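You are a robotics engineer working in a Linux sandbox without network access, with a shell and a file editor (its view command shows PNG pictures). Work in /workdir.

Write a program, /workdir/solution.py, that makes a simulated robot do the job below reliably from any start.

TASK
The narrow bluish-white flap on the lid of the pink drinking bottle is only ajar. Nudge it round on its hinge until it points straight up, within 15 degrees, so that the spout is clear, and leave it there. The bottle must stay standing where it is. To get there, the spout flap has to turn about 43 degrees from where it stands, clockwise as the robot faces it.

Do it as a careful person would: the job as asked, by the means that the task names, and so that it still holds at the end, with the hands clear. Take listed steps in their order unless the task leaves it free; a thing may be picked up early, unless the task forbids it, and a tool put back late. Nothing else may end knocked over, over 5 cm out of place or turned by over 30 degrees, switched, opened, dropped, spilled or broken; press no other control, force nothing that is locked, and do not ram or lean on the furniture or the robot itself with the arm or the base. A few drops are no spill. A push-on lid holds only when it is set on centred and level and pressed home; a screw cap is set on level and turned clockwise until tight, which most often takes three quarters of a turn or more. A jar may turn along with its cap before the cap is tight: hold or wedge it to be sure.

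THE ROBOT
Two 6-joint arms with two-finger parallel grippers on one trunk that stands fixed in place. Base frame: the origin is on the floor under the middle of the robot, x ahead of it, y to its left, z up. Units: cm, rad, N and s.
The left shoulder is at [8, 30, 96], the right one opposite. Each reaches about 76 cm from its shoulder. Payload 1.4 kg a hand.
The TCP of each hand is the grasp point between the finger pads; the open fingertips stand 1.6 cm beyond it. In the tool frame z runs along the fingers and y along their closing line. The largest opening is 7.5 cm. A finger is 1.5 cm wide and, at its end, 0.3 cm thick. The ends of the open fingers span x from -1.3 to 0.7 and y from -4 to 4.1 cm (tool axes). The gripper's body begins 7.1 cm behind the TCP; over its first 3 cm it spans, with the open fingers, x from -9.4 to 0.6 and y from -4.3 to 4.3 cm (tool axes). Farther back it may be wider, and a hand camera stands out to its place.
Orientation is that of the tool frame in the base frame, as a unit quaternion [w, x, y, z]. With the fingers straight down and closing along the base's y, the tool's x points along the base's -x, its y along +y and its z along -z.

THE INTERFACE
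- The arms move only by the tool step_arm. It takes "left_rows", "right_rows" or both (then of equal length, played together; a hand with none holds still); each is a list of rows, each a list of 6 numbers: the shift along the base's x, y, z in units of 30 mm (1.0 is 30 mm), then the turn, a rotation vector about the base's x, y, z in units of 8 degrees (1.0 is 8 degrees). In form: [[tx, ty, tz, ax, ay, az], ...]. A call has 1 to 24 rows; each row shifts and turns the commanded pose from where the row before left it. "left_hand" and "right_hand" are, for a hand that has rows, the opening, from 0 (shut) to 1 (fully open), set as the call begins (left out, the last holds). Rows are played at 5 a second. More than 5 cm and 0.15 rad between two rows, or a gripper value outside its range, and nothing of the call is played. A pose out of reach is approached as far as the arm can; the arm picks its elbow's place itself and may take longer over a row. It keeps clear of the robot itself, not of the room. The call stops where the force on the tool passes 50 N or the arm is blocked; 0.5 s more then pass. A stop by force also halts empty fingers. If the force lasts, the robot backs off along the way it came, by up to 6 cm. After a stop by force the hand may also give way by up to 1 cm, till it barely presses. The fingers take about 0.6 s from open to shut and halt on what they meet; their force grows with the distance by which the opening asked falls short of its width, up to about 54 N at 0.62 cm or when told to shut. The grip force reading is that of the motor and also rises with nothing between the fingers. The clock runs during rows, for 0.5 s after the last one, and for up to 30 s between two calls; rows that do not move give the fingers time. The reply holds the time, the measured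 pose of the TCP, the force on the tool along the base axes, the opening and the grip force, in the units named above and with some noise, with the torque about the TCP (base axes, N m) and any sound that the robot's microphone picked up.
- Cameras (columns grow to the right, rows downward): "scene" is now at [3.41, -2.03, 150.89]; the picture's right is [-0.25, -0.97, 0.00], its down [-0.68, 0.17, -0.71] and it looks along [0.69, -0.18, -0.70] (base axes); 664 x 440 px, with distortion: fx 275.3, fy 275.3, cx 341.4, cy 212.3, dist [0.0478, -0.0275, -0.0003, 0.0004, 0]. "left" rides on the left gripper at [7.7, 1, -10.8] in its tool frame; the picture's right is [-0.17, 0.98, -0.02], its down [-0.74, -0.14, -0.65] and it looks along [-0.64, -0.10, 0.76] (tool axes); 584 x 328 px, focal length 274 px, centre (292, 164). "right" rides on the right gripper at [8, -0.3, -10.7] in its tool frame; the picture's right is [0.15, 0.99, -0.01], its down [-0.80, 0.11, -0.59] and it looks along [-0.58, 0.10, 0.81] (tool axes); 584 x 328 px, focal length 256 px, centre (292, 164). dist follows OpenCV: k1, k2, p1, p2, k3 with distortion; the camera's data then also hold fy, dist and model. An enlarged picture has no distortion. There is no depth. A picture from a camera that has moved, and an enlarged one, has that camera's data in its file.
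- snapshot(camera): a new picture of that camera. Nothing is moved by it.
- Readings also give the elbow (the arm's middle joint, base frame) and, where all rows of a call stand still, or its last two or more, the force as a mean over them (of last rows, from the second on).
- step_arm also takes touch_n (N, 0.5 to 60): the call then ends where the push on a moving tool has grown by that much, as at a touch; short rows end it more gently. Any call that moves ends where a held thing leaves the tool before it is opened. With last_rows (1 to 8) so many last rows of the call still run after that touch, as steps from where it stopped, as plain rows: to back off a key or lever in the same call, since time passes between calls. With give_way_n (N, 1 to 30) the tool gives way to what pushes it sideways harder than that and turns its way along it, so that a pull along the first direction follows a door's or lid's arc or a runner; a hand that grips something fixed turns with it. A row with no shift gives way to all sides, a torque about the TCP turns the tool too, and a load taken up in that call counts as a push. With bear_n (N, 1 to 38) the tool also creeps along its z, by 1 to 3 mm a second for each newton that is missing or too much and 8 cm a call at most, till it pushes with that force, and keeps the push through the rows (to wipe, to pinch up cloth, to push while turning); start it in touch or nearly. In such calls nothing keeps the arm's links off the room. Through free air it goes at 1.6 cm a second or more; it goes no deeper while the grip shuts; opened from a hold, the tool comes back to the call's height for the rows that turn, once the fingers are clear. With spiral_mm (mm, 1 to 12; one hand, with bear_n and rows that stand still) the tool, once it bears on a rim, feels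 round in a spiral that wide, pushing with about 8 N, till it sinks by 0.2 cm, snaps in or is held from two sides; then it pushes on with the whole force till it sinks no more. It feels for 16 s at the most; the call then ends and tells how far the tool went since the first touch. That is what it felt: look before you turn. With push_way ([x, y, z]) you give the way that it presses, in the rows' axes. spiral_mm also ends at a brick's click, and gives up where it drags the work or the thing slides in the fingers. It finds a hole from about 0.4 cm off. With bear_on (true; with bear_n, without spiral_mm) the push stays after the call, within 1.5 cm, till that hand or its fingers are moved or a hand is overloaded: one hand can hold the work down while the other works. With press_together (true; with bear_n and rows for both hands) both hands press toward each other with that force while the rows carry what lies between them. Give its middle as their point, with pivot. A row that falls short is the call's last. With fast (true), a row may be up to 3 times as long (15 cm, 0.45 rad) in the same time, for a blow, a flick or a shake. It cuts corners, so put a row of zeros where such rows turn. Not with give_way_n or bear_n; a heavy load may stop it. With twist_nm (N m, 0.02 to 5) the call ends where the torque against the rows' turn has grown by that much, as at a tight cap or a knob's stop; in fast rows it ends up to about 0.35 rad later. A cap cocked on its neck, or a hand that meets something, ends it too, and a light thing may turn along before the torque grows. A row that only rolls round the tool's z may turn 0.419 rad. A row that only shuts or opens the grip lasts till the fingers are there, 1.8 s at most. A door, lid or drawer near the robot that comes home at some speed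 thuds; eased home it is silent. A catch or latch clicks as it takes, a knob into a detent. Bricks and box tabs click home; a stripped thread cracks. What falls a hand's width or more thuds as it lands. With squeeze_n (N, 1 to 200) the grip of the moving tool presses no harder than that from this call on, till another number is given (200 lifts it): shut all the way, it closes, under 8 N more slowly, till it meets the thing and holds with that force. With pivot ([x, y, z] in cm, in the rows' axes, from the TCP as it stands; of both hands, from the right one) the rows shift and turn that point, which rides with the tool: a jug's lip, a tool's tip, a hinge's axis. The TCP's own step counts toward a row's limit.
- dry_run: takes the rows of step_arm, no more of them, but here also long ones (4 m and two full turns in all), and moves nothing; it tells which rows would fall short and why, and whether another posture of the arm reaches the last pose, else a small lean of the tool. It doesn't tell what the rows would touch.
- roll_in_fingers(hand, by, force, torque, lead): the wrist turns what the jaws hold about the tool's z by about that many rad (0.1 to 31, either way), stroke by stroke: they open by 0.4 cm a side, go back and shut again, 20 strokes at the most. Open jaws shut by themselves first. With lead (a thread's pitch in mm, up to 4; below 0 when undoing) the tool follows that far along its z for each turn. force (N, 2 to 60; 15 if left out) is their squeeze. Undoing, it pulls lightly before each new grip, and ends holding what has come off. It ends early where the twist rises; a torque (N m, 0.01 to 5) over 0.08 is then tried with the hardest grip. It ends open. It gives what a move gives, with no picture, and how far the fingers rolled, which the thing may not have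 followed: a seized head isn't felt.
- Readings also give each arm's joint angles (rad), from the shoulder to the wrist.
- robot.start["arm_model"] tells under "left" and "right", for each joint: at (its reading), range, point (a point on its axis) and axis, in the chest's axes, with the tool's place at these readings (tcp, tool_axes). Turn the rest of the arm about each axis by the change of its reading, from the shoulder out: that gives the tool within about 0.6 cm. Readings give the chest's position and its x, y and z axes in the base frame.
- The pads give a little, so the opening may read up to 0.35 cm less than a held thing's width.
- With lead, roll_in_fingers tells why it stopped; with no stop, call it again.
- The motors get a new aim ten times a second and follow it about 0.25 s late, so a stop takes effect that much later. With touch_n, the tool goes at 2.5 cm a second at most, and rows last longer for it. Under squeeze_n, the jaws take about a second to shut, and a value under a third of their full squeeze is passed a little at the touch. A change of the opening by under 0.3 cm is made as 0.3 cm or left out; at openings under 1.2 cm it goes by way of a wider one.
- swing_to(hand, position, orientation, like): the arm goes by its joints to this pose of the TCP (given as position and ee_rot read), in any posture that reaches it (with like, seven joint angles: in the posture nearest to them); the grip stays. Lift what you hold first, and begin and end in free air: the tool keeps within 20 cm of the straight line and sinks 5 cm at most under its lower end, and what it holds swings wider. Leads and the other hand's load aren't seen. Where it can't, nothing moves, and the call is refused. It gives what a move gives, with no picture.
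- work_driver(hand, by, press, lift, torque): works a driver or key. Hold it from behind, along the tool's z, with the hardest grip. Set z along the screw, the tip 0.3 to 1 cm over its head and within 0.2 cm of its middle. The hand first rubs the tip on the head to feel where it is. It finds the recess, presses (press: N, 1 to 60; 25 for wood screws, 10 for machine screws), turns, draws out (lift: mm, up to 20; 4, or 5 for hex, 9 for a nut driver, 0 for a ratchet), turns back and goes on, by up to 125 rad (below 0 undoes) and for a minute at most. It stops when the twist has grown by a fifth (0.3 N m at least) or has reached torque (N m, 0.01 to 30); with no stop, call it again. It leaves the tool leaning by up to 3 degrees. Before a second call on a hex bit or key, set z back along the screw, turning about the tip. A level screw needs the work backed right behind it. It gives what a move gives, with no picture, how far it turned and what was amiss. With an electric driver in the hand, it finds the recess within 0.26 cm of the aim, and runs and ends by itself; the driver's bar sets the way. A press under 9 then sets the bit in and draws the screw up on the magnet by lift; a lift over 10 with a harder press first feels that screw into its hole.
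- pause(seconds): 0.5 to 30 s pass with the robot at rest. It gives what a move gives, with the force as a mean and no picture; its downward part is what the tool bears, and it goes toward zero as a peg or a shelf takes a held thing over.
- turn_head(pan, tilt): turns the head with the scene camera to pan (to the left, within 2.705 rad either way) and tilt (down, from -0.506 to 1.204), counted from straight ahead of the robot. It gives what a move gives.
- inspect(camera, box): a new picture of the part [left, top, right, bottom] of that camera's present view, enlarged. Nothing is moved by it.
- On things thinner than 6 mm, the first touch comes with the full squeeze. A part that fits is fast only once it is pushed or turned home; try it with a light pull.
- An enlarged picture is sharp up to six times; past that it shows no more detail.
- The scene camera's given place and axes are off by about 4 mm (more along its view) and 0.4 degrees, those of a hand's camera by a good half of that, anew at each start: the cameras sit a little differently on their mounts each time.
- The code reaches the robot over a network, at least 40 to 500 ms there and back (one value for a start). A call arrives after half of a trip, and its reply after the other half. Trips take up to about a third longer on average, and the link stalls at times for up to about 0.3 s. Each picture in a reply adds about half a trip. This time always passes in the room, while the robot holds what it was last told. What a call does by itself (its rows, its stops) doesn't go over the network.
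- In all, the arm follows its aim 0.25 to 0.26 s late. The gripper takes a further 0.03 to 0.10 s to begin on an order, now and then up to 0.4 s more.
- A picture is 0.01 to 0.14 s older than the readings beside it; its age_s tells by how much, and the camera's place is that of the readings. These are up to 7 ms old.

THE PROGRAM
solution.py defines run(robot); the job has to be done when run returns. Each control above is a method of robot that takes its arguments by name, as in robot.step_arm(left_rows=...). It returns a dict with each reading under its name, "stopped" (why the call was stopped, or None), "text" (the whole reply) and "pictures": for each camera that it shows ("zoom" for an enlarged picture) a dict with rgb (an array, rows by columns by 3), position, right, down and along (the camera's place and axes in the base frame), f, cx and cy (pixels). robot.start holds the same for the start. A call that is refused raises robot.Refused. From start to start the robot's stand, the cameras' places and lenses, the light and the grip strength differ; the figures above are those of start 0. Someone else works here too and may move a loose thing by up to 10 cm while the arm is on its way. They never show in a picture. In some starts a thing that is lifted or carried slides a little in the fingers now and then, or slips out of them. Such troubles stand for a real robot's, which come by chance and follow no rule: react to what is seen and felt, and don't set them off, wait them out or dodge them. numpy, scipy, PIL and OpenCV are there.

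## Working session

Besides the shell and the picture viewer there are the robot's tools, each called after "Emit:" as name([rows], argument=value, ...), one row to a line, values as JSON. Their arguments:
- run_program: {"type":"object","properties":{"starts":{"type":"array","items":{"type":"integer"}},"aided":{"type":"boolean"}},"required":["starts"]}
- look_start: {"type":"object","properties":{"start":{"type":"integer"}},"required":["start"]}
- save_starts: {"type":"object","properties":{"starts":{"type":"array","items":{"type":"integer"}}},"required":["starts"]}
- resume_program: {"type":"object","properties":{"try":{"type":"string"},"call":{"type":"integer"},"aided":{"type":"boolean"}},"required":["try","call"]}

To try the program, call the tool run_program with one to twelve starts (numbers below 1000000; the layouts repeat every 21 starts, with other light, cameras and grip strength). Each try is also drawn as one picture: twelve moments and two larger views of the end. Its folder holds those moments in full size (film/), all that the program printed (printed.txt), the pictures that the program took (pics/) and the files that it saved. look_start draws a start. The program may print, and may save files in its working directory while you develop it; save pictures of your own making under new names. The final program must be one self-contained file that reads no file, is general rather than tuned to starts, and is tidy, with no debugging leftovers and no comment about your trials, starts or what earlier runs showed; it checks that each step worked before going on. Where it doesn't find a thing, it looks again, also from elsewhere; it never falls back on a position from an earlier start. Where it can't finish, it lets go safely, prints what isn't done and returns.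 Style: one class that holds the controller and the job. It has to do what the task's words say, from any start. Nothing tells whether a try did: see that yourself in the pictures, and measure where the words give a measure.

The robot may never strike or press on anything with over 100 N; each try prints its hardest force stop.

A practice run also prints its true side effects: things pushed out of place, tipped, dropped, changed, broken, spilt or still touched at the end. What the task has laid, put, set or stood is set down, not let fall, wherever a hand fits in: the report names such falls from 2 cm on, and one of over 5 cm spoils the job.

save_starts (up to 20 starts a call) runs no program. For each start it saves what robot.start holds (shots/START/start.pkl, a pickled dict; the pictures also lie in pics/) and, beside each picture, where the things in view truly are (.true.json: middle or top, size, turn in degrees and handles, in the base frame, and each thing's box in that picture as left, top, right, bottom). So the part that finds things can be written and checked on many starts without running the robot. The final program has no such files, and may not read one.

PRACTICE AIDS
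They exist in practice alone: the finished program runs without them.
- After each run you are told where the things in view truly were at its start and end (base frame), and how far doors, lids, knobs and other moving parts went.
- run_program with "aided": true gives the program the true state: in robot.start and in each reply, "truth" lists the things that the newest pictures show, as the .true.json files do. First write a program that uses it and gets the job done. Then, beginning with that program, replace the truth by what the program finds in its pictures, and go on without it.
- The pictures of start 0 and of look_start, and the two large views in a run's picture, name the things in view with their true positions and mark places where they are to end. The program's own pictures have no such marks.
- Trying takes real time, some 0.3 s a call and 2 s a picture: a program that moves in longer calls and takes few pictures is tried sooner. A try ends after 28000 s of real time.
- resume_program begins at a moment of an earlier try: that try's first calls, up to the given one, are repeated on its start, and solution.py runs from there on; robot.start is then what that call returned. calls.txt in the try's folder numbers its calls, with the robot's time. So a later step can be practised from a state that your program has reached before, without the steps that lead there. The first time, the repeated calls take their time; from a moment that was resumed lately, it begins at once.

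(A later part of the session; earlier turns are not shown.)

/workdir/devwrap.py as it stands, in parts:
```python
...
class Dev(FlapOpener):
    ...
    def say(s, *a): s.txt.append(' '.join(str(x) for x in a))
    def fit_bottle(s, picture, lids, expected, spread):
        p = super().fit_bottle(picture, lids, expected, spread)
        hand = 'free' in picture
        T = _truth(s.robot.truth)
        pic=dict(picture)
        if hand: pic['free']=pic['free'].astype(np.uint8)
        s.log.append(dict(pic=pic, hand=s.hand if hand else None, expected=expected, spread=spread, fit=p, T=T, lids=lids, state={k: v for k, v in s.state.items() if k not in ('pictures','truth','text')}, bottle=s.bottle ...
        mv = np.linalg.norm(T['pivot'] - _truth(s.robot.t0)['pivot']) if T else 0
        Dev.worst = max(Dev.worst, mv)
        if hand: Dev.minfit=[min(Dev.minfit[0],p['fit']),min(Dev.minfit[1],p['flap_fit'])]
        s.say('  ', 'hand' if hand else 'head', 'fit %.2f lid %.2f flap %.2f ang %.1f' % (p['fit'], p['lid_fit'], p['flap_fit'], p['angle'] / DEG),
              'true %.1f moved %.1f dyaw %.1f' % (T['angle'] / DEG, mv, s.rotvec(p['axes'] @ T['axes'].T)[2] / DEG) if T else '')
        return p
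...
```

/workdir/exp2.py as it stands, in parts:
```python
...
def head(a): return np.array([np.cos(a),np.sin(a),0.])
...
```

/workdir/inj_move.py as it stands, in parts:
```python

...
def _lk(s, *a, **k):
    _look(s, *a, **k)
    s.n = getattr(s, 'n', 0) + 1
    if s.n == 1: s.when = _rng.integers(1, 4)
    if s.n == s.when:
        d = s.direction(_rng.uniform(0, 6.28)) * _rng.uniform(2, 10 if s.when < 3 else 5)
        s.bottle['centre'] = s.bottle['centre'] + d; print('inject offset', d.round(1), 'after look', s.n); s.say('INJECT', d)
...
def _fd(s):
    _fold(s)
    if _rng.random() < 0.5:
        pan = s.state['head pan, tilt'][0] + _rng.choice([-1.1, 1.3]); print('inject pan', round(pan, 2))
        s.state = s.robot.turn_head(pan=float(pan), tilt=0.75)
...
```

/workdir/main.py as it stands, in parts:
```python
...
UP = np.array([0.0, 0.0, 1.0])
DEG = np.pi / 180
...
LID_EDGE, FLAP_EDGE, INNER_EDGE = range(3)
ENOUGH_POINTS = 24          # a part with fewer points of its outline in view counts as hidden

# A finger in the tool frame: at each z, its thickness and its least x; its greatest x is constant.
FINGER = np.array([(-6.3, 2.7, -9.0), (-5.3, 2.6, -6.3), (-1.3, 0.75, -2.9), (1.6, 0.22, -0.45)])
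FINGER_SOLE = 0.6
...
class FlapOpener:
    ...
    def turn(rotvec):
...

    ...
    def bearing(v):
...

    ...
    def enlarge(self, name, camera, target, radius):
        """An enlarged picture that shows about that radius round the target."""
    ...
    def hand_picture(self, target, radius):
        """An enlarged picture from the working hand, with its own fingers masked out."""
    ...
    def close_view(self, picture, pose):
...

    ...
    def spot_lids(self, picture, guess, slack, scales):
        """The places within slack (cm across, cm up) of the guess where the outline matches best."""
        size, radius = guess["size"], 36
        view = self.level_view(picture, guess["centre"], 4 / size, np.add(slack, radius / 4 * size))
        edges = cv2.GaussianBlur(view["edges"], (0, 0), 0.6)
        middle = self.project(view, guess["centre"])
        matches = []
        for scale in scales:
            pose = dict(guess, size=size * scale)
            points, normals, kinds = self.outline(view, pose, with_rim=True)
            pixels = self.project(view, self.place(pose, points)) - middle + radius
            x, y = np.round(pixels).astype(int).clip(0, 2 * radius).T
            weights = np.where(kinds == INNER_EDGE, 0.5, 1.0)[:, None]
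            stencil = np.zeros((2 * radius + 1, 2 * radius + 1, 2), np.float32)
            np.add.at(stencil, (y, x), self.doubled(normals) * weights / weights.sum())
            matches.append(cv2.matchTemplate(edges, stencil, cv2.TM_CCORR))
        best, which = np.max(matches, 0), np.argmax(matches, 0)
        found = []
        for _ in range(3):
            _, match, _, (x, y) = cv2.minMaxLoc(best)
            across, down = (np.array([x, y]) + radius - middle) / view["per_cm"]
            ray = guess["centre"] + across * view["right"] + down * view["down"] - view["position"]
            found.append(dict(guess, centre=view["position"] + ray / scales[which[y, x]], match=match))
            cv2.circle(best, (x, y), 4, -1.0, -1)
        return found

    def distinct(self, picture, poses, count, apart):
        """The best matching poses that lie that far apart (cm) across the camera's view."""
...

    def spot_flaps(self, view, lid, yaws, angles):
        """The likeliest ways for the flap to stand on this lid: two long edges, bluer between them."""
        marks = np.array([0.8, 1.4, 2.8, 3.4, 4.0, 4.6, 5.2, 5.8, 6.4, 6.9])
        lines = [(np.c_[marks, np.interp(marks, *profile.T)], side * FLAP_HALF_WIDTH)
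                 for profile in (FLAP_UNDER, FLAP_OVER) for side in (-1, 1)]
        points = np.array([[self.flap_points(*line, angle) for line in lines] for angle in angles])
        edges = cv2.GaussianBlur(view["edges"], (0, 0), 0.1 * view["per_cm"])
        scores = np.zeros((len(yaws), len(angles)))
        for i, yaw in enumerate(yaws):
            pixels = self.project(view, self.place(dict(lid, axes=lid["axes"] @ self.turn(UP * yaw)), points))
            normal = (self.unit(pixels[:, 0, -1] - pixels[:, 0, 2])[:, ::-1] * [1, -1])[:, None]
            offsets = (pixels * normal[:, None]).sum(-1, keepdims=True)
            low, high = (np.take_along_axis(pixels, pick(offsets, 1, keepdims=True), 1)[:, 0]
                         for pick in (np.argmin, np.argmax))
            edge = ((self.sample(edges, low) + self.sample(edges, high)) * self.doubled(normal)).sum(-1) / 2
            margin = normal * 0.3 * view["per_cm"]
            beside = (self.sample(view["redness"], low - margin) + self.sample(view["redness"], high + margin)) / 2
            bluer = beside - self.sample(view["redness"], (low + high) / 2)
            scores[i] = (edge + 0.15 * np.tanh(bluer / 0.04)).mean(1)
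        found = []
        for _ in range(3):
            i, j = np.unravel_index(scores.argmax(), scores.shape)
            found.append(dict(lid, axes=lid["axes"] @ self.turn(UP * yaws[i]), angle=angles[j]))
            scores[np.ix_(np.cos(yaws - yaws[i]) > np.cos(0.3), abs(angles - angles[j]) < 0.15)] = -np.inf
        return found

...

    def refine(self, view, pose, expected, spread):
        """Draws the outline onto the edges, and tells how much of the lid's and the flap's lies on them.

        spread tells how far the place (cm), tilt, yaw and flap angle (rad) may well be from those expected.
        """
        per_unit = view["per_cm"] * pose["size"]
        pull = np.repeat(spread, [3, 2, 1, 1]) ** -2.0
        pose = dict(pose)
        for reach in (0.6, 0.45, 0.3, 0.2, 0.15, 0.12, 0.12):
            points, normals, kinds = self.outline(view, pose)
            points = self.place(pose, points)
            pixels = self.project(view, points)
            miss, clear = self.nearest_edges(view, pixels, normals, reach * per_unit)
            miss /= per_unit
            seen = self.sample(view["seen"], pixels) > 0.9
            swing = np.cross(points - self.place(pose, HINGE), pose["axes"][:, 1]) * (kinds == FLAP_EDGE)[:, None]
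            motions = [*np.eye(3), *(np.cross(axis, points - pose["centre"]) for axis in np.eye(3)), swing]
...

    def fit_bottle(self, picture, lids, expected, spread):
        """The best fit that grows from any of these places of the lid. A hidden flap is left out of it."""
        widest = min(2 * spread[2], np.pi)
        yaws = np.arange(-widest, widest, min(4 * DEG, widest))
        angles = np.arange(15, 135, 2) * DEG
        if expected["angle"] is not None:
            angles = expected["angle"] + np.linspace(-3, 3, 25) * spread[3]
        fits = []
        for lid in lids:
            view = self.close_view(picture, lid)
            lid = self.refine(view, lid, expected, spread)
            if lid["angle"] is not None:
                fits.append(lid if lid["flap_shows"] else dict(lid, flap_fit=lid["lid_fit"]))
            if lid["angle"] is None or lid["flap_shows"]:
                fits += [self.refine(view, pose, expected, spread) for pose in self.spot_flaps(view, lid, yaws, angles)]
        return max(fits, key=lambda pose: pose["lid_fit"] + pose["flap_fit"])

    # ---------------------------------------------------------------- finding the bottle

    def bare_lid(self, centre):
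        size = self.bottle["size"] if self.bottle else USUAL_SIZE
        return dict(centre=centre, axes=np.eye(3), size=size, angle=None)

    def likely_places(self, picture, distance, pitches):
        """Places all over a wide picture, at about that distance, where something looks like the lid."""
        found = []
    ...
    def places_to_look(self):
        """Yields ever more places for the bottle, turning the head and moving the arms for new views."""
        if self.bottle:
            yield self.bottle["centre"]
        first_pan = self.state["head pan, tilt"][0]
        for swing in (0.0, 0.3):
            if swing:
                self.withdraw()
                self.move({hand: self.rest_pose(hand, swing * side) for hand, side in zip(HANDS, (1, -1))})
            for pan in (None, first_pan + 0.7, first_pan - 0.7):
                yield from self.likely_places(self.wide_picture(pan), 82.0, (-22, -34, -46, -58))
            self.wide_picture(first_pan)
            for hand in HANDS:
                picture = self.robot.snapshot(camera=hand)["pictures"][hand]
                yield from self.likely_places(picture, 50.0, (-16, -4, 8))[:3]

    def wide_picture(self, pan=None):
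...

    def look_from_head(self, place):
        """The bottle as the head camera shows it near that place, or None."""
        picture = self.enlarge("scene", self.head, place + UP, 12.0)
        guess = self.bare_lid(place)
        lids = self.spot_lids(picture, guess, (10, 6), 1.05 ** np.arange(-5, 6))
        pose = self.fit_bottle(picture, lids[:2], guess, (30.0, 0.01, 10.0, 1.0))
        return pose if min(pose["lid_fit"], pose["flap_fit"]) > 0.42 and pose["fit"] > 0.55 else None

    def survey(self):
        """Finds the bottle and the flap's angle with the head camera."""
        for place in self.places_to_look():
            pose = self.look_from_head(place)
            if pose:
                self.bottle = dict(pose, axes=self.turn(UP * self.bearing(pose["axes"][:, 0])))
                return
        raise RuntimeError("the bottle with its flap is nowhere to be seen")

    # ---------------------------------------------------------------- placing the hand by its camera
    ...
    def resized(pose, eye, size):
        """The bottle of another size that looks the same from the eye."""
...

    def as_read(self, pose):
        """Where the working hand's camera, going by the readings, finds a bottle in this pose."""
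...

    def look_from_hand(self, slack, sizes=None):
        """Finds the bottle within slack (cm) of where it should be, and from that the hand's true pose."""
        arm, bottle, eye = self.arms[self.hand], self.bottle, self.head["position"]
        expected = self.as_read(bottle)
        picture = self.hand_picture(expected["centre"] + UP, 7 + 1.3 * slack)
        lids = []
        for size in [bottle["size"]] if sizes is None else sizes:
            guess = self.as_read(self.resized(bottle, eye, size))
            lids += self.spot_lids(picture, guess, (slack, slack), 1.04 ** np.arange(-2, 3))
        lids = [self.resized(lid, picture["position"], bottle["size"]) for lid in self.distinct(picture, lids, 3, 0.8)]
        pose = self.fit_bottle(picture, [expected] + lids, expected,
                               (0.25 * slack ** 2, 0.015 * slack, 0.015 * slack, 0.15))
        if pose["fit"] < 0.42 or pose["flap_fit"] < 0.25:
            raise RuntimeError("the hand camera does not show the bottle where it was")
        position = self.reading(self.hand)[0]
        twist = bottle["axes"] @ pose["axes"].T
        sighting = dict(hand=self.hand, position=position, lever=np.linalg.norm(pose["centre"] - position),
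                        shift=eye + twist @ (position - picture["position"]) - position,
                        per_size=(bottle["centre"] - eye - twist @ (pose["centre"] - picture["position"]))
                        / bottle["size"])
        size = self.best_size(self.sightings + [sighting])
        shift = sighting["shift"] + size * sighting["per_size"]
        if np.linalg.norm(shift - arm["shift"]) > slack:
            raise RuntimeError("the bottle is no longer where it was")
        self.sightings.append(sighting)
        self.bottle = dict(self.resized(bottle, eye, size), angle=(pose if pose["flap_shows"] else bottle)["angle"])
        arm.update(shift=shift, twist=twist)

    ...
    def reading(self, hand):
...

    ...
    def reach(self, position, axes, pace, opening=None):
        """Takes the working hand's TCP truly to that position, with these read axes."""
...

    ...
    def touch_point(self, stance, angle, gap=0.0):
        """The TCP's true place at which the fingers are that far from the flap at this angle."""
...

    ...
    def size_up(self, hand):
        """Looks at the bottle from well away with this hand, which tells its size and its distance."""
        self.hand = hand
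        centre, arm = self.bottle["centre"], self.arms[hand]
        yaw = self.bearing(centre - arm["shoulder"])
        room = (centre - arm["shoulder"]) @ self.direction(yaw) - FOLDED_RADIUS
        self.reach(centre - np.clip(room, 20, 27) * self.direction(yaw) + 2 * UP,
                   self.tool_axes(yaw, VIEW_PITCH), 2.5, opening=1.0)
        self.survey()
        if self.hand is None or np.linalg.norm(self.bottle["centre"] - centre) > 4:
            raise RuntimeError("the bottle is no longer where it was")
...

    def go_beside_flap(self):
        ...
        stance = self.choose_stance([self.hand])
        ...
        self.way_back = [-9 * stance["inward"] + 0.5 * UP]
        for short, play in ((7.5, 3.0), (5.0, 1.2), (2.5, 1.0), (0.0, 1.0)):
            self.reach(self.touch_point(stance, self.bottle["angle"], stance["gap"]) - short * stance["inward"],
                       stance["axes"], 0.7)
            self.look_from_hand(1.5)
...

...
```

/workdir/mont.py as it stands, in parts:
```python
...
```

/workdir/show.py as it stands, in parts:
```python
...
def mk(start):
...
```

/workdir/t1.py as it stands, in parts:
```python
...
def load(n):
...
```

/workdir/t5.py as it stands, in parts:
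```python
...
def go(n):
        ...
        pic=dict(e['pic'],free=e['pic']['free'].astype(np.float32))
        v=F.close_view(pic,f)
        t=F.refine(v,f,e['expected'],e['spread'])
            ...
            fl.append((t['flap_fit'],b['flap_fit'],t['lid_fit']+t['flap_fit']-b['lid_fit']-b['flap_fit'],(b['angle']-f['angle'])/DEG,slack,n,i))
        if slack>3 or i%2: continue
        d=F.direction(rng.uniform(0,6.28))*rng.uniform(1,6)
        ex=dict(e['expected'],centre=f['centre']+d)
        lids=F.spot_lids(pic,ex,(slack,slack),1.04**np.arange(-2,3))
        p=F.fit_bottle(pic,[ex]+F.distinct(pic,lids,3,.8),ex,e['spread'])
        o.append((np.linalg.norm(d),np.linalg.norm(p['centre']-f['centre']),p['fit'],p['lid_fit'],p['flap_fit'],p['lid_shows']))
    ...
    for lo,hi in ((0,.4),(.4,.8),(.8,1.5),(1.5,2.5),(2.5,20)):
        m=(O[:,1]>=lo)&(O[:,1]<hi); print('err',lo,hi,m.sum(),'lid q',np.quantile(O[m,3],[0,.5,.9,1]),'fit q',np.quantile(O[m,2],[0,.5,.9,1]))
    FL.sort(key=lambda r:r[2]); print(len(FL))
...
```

View /workdir/a.png

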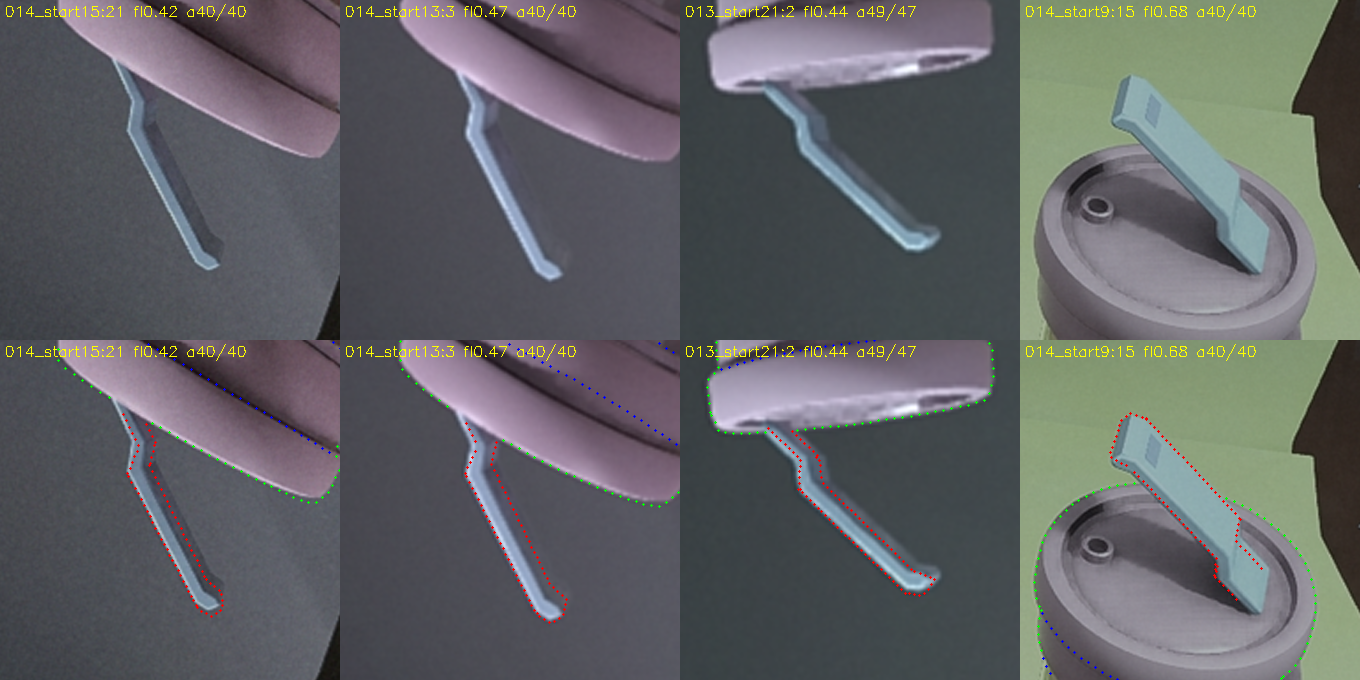

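```bash
cd /workdir && python - <<'EOF'
s=open('main.py').read()
def rep(a,b):
    global s
    assert s.count(a)==1,(s.count(a),a)
    s=s.replace(a,b)
rep('''        angles = np.arange(15, 135, 2) * DEG
        if expected["angle"] is not None:
            angles = expected["angle"] + np.linspace(-3, 3, 25) * spread[3]
''','''        angles = np.arange(15, 135, 2) * DEG
''')
rep('''        """Yields ever more places for the bottle, turning the head and moving the arms for new views."""
        if self.bottle:
            yield self.bottle["centre"]
        first_pan''','''        """Yields the likely places of view after view, turning the head and moving the arms for new ones."""
        first_pan''')
rep('''                yield from self.likely_places(self.wide_picture(pan)''','''                yield self.likely_places(self.wide_picture(pan)''')
rep('''                yield from self.likely_places(picture, 50.0''','''                yield self.likely_places(picture, 50.0''')
rep('''        """The bottle as the head camera shows it near that place, or None."""''','''        """The best fit to what the head camera shows near that place."""''')
rep('''        return pose if min(pose["lid_fit"], pose["flap_fit"]) > 0.42 and pose["fit"] > 0.55 else None

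    def survey(self):
        """Finds the bottle and the flap's angle with the head camera."""
        for place in self.places_to_look():
            pose = self.look_from_head(place)
            if pose:
                self.bottle = dict(pose, axes=self.turn(UP * self.bearing(pose["axes"][:, 0])))
                return
        raise RuntimeError("the bottle with its flap is nowhere to be seen")
''','''        return dict(pose, axes=self.turn(UP * self.bearing(pose["axes"][:, 0])),
                    fit=np.sqrt(pose["lid_fit"] * pose["flap_fit"]))

    def find_bottle(self):
        """The bottle and its flap's angle as the head camera shows them."""
        last_seen = [self.bottle["centre"]] if self.bottle else []
        for places in itertools.chain([[]], self.places_to_look()):
            poses = []
            for place in last_seen + places:
                poses.append(self.look_from_head(place))
                if poses[-1]["fit"] > SURE_FIT:
                    return poses[-1]
            if places and max(pose["fit"] for pose in poses) > FAIR_FIT:
                return max(poses, key=lambda pose: pose["fit"])
        raise RuntimeError("the bottle with its flap is nowhere to be seen")
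''')
s=s.replace('self.survey()','self.bottle = self.find_bottle()')
rep('''ENOUGH_POINTS = 24          # a part with fewer points of its outline in view counts as hidden
''','''ENOUGH_POINTS = 24          # a part with fewer points of its outline in view counts as hidden
SURE_FIT = 0.66             # a thing that fits this well is the bottle
FAIR_FIT = 0.57             # it is the bottle if nothing else in the view fits better
''')
rep('''    def look_from_hand(self, slack, sizes=None):''','''    def look_from_hand(self, slack, sizes=()):''')
rep('''        lids = []
        for size in [bottle["size"]] if sizes is None else sizes:
            guess = self.as_read(self.resized(bottle, eye, size))
            lids += self.spot_lids(picture, guess, (slack, slack), 1.04 ** np.arange(-2, 3))
''','''        ray = expected["centre"] - picture["position"]
        guesses = [dict(expected, centre=picture["position"] + ray * farther) for farther in (0.83, 1.0, 1.2)]
        guesses += [self.as_read(self.resized(bottle, eye, size)) for size in sizes]
        lids = [lid for guess in guesses
                for lid in self.spot_lids(picture, guess, [max(slack, 5.0)] * 2, 1.04 ** np.arange(-2, 3))]
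''')
rep('''        if pose["fit"] < 0.42 or pose["flap_fit"] < 0.25:''','''        if pose["fit"] < 0.42 or pose["flap_fit"] < 0.25 or (pose["lid_shows"] and pose["lid_fit"] < 0.45):''')
rep('''        for short, play in ((7.5, 3.0), (5.0, 1.2), (2.5, 1.0), (0.0, 1.0)):
            self.reach(self.touch_point(stance, self.bottle["angle"], stance["gap"]) - short * stance["inward"],
                       stance["axes"], 0.7)''','''        for short, dipped, play in ((7.5, 0.4, 3.0), (5.0, 0.0, 1.5), (2.5, 0.0, 1.0), (0.0, 0.0, 1.0)):
            self.reach(self.touch_point(stance, self.bottle["angle"], stance["gap"]) - short * stance["inward"],
                       self.turn(dip * dipped) @ stance["axes"], 0.7)''')
open('main.py','w').write(s)
t=open('t5.py').read()
t=t.replace('''        lids=F.spot_lids(pic,ex,(slack,slack),1.04**np.arange(-2,3))
''','''        lids=sum([F.spot_lids(pic,dict(ex,centre=pic['position']+(ex['centre']-pic['position'])*k),(5,5),1.04**np.arange(-2,3)) for k in (.83,1,1.2)],[])
''').replace("m=(O[:,1]>=lo)&(O[:,1]<hi); print","m=(O[:,1]>=lo)&(O[:,1]<hi); m.any() and print").replace("'fit q',np.quantile(O[m,2],[0,.5,.9,1]))","'fit q',np.quantile(O[m,2],[0,.5,.9,1]),'accepted',((O[m,2]>.42)&(O[m,4]>.25)&((O[m,3]>.45)|(O[m,5]==0))).sum())")
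open('t5.py','w').write(t)
EOF
OMP_NUM_THREADS=1 python t5.py 011 | head -6
```

```text
err 0 0.4 66 lid q [0.57 0.8  0.87 0.92] fit q [0.5  0.77 0.82 0.87] accepted 66
err 0.4 0.8 6 lid q [0.68 0.72 0.85 0.94] fit q [0.65 0.74 0.77 0.77] accepted 6
err 0.8 1.5 9 lid q [0.16 0.54 0.61 0.62] fit q [0.22 0.58 0.73 0.75] accepted 6
err 1.5 2.5 24 lid q [0.31 0.56 0.7  0.77] fit q [0.28 0.51 0.63 0.71] accepted 17
err 2.5 20 33 lid q [0.   0.3  0.61 0.75] fit q [0.07 0.25 0.54 0.63] accepted 5
296
```

```bash
cd /workdir && python - <<'EOF'
s=open('main.py').read()
def rep(a,b):
    global s
    assert s.count(a)==1,(s.count(a),a)
    s=s.replace(a,b)
rep('''            view = self.close_view(picture, lid)
''','''            view, expected = self.close_view(picture, lid), dict(expected, centre=lid["centre"])
''')
open('main.py','w').write(s)
EOF
OMP_NUM_THREADS=1 python t5.py 011 | head -6
```

```text
err 0 0.4 109 lid q [0.56 0.85 0.9  0.94] fit q [0.53 0.79 0.84 0.88] accepted 109
err 0.4 0.8 10 lid q [0.34 0.77 0.89 0.94] fit q [0.35 0.67 0.83 0.84] accepted 9
err 0.8 1.5 9 lid q [0.45 0.71 0.84 0.86] fit q [0.51 0.66 0.74 0.75] accepted 8
err 1.5 2.5 2 lid q [0.58 0.63 0.67 0.68] fit q [0.51 0.54 0.57 0.58] accepted 2
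err 2.5 20 8 lid q [0.19 0.56 0.62 0.63] fit q [0.3  0.46 0.54 0.63] accepted 5
296
```

```bash
cd /workdir && cat > t6.py <<'EOF'
from show import *
import os,time
from multiprocessing import Pool
cv2.setNumThreads(1)
def go(n):
    D=pickle.load(open(f'runs/{n}/log.pkl','rb')); F=mk(D['start']); o=[]
    for i,e in enumerate(D['log']):
        f=e['fit']
        if not e['hand'] or not e['T'] or f['fit']<.5 or (n=='014_start13' and 4<i<14): continue
        slack=e['spread'][1]/0.015
        if slack>5: continue
        pic=dict(e['pic'],free=e['pic']['free'].astype(np.float32)); ex=e['expected']; t=time.process_time()
        lids=sum([F.spot_lids(pic,dict(ex,centre=pic['position']+(ex['centre']-pic['position'])*k),(5,5),1.04**np.arange(-2,3)) for k in (.83,1,1.2)],[])
        p=F.fit_bottle(pic,[ex]+F.distinct(pic,lids,3,.8),ex,e['spread']); t=time.process_time()-t
        q=F.fit_bottle(pic,[ex],ex,e['spread'])
        o.append((np.linalg.norm(p['centre']-f['centre']),np.linalg.norm(q['centre']-f['centre']),np.linalg.norm(ex['centre']-f['centre']),(p['angle']-e['T']['angle'])/DEG*p['flap_shows'],p['lid_fit'],p['flap_fit'],q['lid_fit'],q['flap_fit'],slack,t,n,i))
    return o
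if __name__=='__main__':
    with Pool(2) as P: R=sum(P.map(go,[n for n in sorted(os.listdir('runs')) if n>=sys.argv[1]]),[])
    np.set_printoptions(precision=2,suppress=True,linewidth=200)
    print(len(R),'err, err_expected_only, offset, dang, lid, flap, lid0, flap0, slack, t')
    for r in sorted(R,key=lambda r:-r[0])[:10]: print(np.array(r[:10]),r[10:])
    print()
    for r in sorted(R,key=lambda r:-abs(r[3]))[:6]: print(np.array(r[:10]),r[10:])
EOF
OMP_NUM_THREADS=1 python t6.py 011
```

```text
303 err, err_expected_only, offset, dang, lid, flap, lid0, flap0, slack, t
[2.83 0.02 0.26 1.5  0.   0.77 0.   0.57 1.5  0.42] ('011_start0', 5)
[ 1.99  0.3   1.02 -0.03  0.57  0.65  0.56  0.65  1.5   0.37] ('013_start27', 26)
[1.79 0.61 0.33 3.91 0.86 0.63 0.89 0.52 1.5  0.42] ('011_start0', 6)
[1.78 1.3  1.2  5.36 0.5  0.21 0.37 0.28 1.5  0.41] ('011_start3', 12)
[ 1.63  0.01  0.46 -0.33  0.82  0.7   0.56  0.78  1.5   0.41] ('013_start32', 20)
[ 1.44  0.01  0.48 -0.91  0.82  0.68  0.68  0.78  1.5   0.4 ] ('013_start27', 24)
[0.96 0.03 0.5  0.03 0.47 0.65 0.19 0.77 1.5  0.42] ('013_start32', 23)
[0.73 0.41 0.67 0.46 0.69 0.73 0.61 0.77 4.   0.4 ] ('011_start52', 3)
[ 0.55  0.5   0.47 -2.96  0.8   0.46  0.79  0.37  1.5   0.4 ] ('014_start15', 22)
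[ 0.52  0.52  0.38 -2.54  0.76  0.43  0.76  0.43  1.5   0.4 ] ('014_start15', 23)

[ 0.11  0.11  0.06 -5.58  0.77  0.5   0.77  0.5   1.5   0.41] ('011_start52', 10)
[1.78 1.3  1.2  5.36 0.5  0.21 0.37 0.28 1.5  0.41] ('011_start3', 12)
[ 0.03  0.03  0.06 -5.34  0.86  0.47  0.86  0.47  1.5   0.4 ] ('014_start13', 28)
[ 0.01  0.01  0.79 -4.06  0.75  0.42  0.75  0.42  2.5   0.37] ('014_start15', 20)
[ 0.06  0.06  0.64 -3.91  0.74  0.4   0.74  0.4   1.5   0.39] ('014_start15', 21)
[1.79 0.61 0.33 3.91 0.86 0.63 0.89 0.52 1.5  0.42] ('011_start0', 6)
```

```bash
cd /workdir && python - <<'EOF'
s=open('main.py').read()
a=s.index('    def fit_bottle('); b=s.index('    # ---------------------------------------------------------------- finding the bottle')
s=s[:a]+'''    def fit_bottle(self, picture, lid, expected, spread):
        """The best fit of lid and flap that grows from this place of the lid. A hidden flap does not count."""
        view, expected = self.close_view(picture, lid), dict(expected, centre=lid["centre"])
        lid = self.refine(view, lid, expected, spread)
        if lid["angle"] is not None and not lid["flap_shows"]:
            return dict(lid, flap_fit=lid["lid_fit"])
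        widest = min(2 * spread[2], np.pi)
        yaws = np.arange(-widest, widest, min(4 * DEG, widest))
        fits = [] if lid["angle"] is None else [lid]
        fits += [self.refine(view, pose, expected, spread) for pose in self.spot_flaps(view, lid, yaws)]
        best = max(fits, key=self.merit)
        fits += [self.refine(view, dict(best, angle=best["angle"] + change), expected, spread)
                 for change in (-5 * DEG, 5 * DEG)]
        return max(fits, key=self.merit)

    @staticmethod
    def merit(pose):
        return (pose["lid_fit"] + pose["flap_fit"]) / 2

'''+s[b:]
def rep(a,b):
    global s
    assert s.count(a)==1,(s.count(a),a)
    s=s.replace(a,b)
rep('def spot_flaps(self, view, lid, yaws, angles):','def spot_flaps(self, view, lid, yaws):')
rep('''        marks = np.array([0.8, 1.4,''','''        angles = np.arange(15, 135, 2) * DEG
        marks = np.array([0.8, 1.4,''')
rep('''        pose = self.fit_bottle(picture, lids[:2], guess, (30.0, 0.01, 10.0, 1.0))
''','''        pose = max((self.fit_bottle(picture, lid, guess, (30.0, 0.01, 10.0, 1.0)) for lid in lids[:2]), key=self.merit)
''')
a=s.index('    def look_from_hand('); b=s.index('        position = self.reading(self.hand)[0]\n        twist')
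s=s[:a]+'''    def fit_near(self, picture, expected, slack, guesses=()):
        """The best fit round the expected pose. One beyond the slack (cm) must fit clearly better to count."""
        lens = picture["position"]
        guesses = [*guesses, *(dict(expected, centre=lens + (expected["centre"] - lens) * farther)
                               for farther in (0.83, 1.0, 1.2))]
        lids = [self.resized(lid, lens, expected["size"]) for guess in guesses
                for lid in self.spot_lids(picture, guess, [max(slack, 5.0)] * 2, 1.04 ** np.arange(-2, 3))]
        fits = [self.fit_bottle(picture, lid, expected, (0.25 * slack ** 2, 0.015 * slack, 0.015 * slack, 0.15))
                for lid in [expected] + self.distinct(picture, lids, 3, 0.8)]
        return max(fits, key=lambda pose: self.merit(pose)
                   - 0.15 * min(1, np.linalg.norm(pose["centre"] - expected["centre"]) / slack) ** 2)

    def look_from_hand(self, slack, sizes=()):
        """Finds the bottle within slack (cm) of where it should be, and from that the hand's true pose."""
        arm, bottle, eye = self.arms[self.hand], self.bottle, self.head["position"]
        expected = self.as_read(bottle)
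        picture = self.hand_picture(expected["centre"] + UP, 7 + 1.3 * slack)
        pose = self.fit_near(picture, expected, slack, [self.as_read(self.resized(bottle, eye, s)) for s in sizes])
        if pose["fit"] < 0.42 or pose["flap_fit"] < 0.25 or (pose["lid_shows"] and pose["lid_fit"] < 0.45):
            raise RuntimeError("the hand camera does not show the bottle where it was")
'''+s[b:]
open('main.py','w').write(s)
import re
for fn in ('t5.py','t6.py'):
    t=open(fn).read()
    t=re.sub(r"        lids=sum\(.*\n","",t)
    t=t.replace("F.fit_bottle(pic,[ex]+F.distinct(pic,lids,3,.8),ex,e['spread'])","F.fit_near(pic,ex,slack)").replace("F.fit_bottle(pic,[ex],ex","F.fit_bottle(pic,ex,ex")
    open(fn,'w').write(t)
EOF
OMP_NUM_THREADS=1 python t6.py 011; OMP_NUM_THREADS=1 python t5.py 011 | head -5
```

```text
303 err, err_expected_only, offset, dang, lid, flap, lid0, flap0, slack, t
[1.79 1.3  1.2  9.92 0.49 0.26 0.37 0.28 1.5  0.55] ('011_start3', 12)
[0.97 0.03 0.5  0.01 0.48 0.65 0.19 0.77 1.5  0.56] ('013_start32', 23)
[0.73 0.41 0.67 0.46 0.69 0.73 0.61 0.77 4.   0.6 ] ('011_start52', 3)
[ 0.53  0.53  0.47 -2.95  0.78  0.38  0.78  0.38  1.5   0.54] ('014_start15', 22)
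[ 0.52  0.52  0.38 -2.54  0.76  0.43  0.76  0.43  1.5   0.54] ('014_start15', 23)
[ 0.43  7.82  7.64 -0.43  0.73  0.4   0.06  0.13  4.    0.52] ('014_start15', 15)
[0.34 0.13 0.84 3.27 0.86 0.59 0.76 0.61 1.5  0.55] ('011_start0', 8)
[ 0.27  0.27  0.13 -0.43  0.67  0.68  0.81  0.51  1.5   0.56] ('011_start52', 6)
[ 0.24  0.1   0.18 -2.75  0.79  0.64  0.75  0.65  1.5   0.6 ] ('013_start27', 16)
[ 0.2   0.    1.24 -0.7   0.75  0.81  0.75  0.81  4.    0.56] ('013_start32', 18)

[1.79 1.3  1.2  9.92 0.49 0.26 0.37 0.28 1.5  0.55] ('011_start3', 12)
[ 0.11  0.11  0.06 -5.57  0.77  0.5   0.77  0.5   1.5   0.58] ('011_start52', 10)
[ 0.03  0.03  0.06 -5.34  0.86  0.47  0.86  0.47  1.5   0.56] ('014_start13', 28)
[ 0.01  0.01  0.79 -4.06  0.75  0.42  0.75  0.42  2.5   0.52] ('014_start15', 20)
[ 0.06  0.06  0.64 -3.91  0.74  0.4   0.74  0.4   1.5   0.52] ('014_start15', 21)
[ 0.01  0.01  0.19 -3.89  0.78  0.51  0.78  0.51  1.5   0.53] ('014_start15', 24)multiprocessing.pool.RemoteTraceback: 
"""
Traceback (most recent call last):
  File "/workdir/t5.py", line 16, in go
    c=[F.refine(v,p,e['expected'],e['spread']) for p in F.spot_flaps(v,t,np.arange(-w,w,min(4*DEG,w)),angs)]
                                                        ~~~~~~~~~~~~^^^^^^^^^^^^^^^^^^^^^^^^^^^^^^^^^^^^^^^
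TypeError: FlapOpener.spot_flaps() takes 4 positional arguments but 5 were given
"""

The above exception was the direct cause of the following exception:

Traceback (most recent call last):
  File "/workdir/t5.py", line 28, in <module>
    with Pool(2) as P: R=P.map(go,[n for n in sorted(os.listdir('runs')) if n>=sys.argv[1]])
                         ~~~~~^^^^^^^^^^^^^^^^^^^^^^^^^^^^^^^^^^^^^^^^^^^^^^^^^^^^^^^^^^^^^^
TypeError: FlapOpener.spot_flaps() takes 4 positional arguments but 5 were given
```

```bash
cd /workdir && python - <<'EOF'
s=open('main.py').read()
def rep(a,b):
    global s
    assert s.count(a)==1,(s.count(a),a)
    s=s.replace(a,b)
rep('def refine(self, view, pose, expected, spread):','def refine(self, view, pose, expected, spread, reaches=(0.6, 0.45, 0.3, 0.2)):')
rep('for reach in (0.6, 0.45, 0.3, 0.2, 0.15, 0.12, 0.12):','for reach in (*reaches, 0.15, 0.12, 0.12):')
rep('''expected, spread)
                 for change in (-5 * DEG, 5 * DEG)]''','''expected, spread, reaches=())
                 for change in np.array([-5, -2.5, 2.5, 5]) * DEG]''')
rep('''        lens = picture["position"]
        guesses =''','''        lens, scales = picture["position"], 1.04 ** np.arange(-2, 3)
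        guesses =''')
rep('''        lids = [self.resized(lid, lens, expected["size"]) for guess in guesses
                for lid in self.spot_lids(picture, guess, [max(slack, 5.0)] * 2, 1.04 ** np.arange(-2, 3))]
''','''        near = self.spot_lids(picture, expected, (slack, slack), scales)
        far = [self.resized(lid, lens, expected["size"]) for guess in guesses
               for lid in self.spot_lids(picture, guess, [max(slack, 5.0)] * 2, scales)]
''')
rep('[expected] + self.distinct(picture, lids, 3, 0.8)]','[expected] + near[:2] + self.distinct(picture, far, 3, 0.8)]')
rep('''            weights = np.where(kinds == INNER_EDGE, 0.5, 1.0)[:, None]
''','''            weights = (np.where(kinds == INNER_EDGE, 0.5, 1.0) * (abs(pixels - radius).max(1) <= radius))[:, None]
''')
rep('weights / weights.sum())','weights / max(weights.sum(), 1))')
open('main.py','w').write(s)
t=open('t5.py').read()
a=t.index("        v=F.close_view"); b=t.index("        if slack>3 or")
t=t[:a]+t[b:]
t=t[:t.index("    FL.sort")]
open('t5.py','w').write(t)
EOF
OMP_NUM_THREADS=1 python t6.py 011; OMP_NUM_THREADS=1 python t5.py 011 | head -5
```

```text
303 err, err_expected_only, offset, dang, lid, flap, lid0, flap0, slack, t
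[1.   1.3  1.2  0.   0.43 0.43 0.36 0.3  1.5  0.67] ('011_start3', 12)
[ 0.84  0.    0.19 -0.32  0.85  0.62  0.78  0.51  1.5   0.68] ('014_start15', 24)
[0.73 0.41 0.67 0.46 0.69 0.73 0.61 0.77 4.   0.8 ] ('011_start52', 3)
[0.64 0.02 0.44 0.58 0.94 0.64 0.89 0.6  1.5  0.69] ('013_start21', 5)
[ 0.57  0.57  0.47 -0.34  0.81  0.52  0.81  0.52  1.5   0.68] ('014_start15', 22)
[0.49 0.49 0.38 0.06 0.78 0.42 0.78 0.42 1.5  0.68] ('014_start15', 23)
[ 0.43  7.85  7.64 -2.04  0.73  0.41  0.05  0.13  4.    0.66] ('014_start15', 15)
[0.42 0.07 0.13 0.72 0.86 0.6  0.81 0.61 1.5  0.73] ('011_start4', 7)
[0.41 0.41 0.26 2.58 0.   0.75 0.   0.75 1.5  0.72] ('011_start0', 5)
[0.34 0.07 0.84 3.23 0.86 0.6  0.71 0.65 1.5  0.73] ('011_start0', 8)

[ 0.03  0.03  0.06 -4.32  0.87  0.6   0.87  0.6   1.5   0.7 ] ('014_start13', 28)
[ 0.01  0.01  0.79 -4.06  0.75  0.42  0.75  0.42  2.5   0.67] ('014_start15', 20)
[ 0.04  0.04  0.03 -3.34  0.88  0.64  0.88  0.64  1.5   0.76] ('011_start0', 12)
[0.34 0.07 0.84 3.23 0.86 0.6  0.71 0.65 1.5  0.73] ('011_start0', 8)
[ 0.04  0.04  0.2  -2.8   0.92  0.84  0.92  0.84  1.5   0.68] ('014_start8', 17)
[ 0.04  0.04  0.05 -2.78  0.92  0.82  0.92  0.82  1.5   0.75] ('013_start21', 10)
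err 0 0.4 109 lid q [0.68 0.85 0.91 0.94] fit q [0.53 0.8  0.85 0.88] accepted 109
err 0.4 0.8 8 lid q [0.5  0.8  0.91 0.94] fit q [0.55 0.75 0.81 0.83] accepted 8
err 0.8 1.5 9 lid q [0.55 0.71 0.84 0.86] fit q [0.59 0.66 0.73 0.75] accepted 9
err 1.5 2.5 4 lid q [0.34 0.67 0.76 0.76] fit q [0.31 0.57 0.7  0.73] accepted 3
err 2.5 20 8 lid q [0.15 0.43 0.65 0.66] fit q [0.19 0.36 0.53 0.63] accepted 3
```

```bash
cd /workdir && python - <<'EOF'
s=open('devwrap.py').read()
s=s.replace('''    def fit_bottle(s, picture, lids, expected, spread):
        p = super().fit_bottle(picture, lids, expected, spread)
''','''    def enlarge(s, *a):
        s.lastpic = super().enlarge(*a); return s.lastpic
    def look_from_head(s, place):
        return s.note(super().look_from_head(place), s.lastpic, None, None, None)
    def fit_near(s, picture, expected, slack, guesses=()):
        return s.note(super().fit_near(picture, expected, slack, guesses), picture, guesses, expected, (0.25 * slack ** 2, 0.015 * slack, 0.015 * slack, 0.15))
    def note(s, p, picture, lids, expected, spread):
''')
open('devwrap.py','w').write(s)
t=open('inj_move.py').read()
t=t.replace("_rng.integers(1, 4)","_rng.integers(2, 4)").replace("_rng.random() < 0.5","_rng.random() < 0.0")
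open('inj_move.py','w').write(t)
EOF
cat main.py devwrap.py > solution.py && python -c "import solution" && python -m pyflakes main.py; awk 'length>120' main.py
```

```text
python3.13: No module named pyflakes
```

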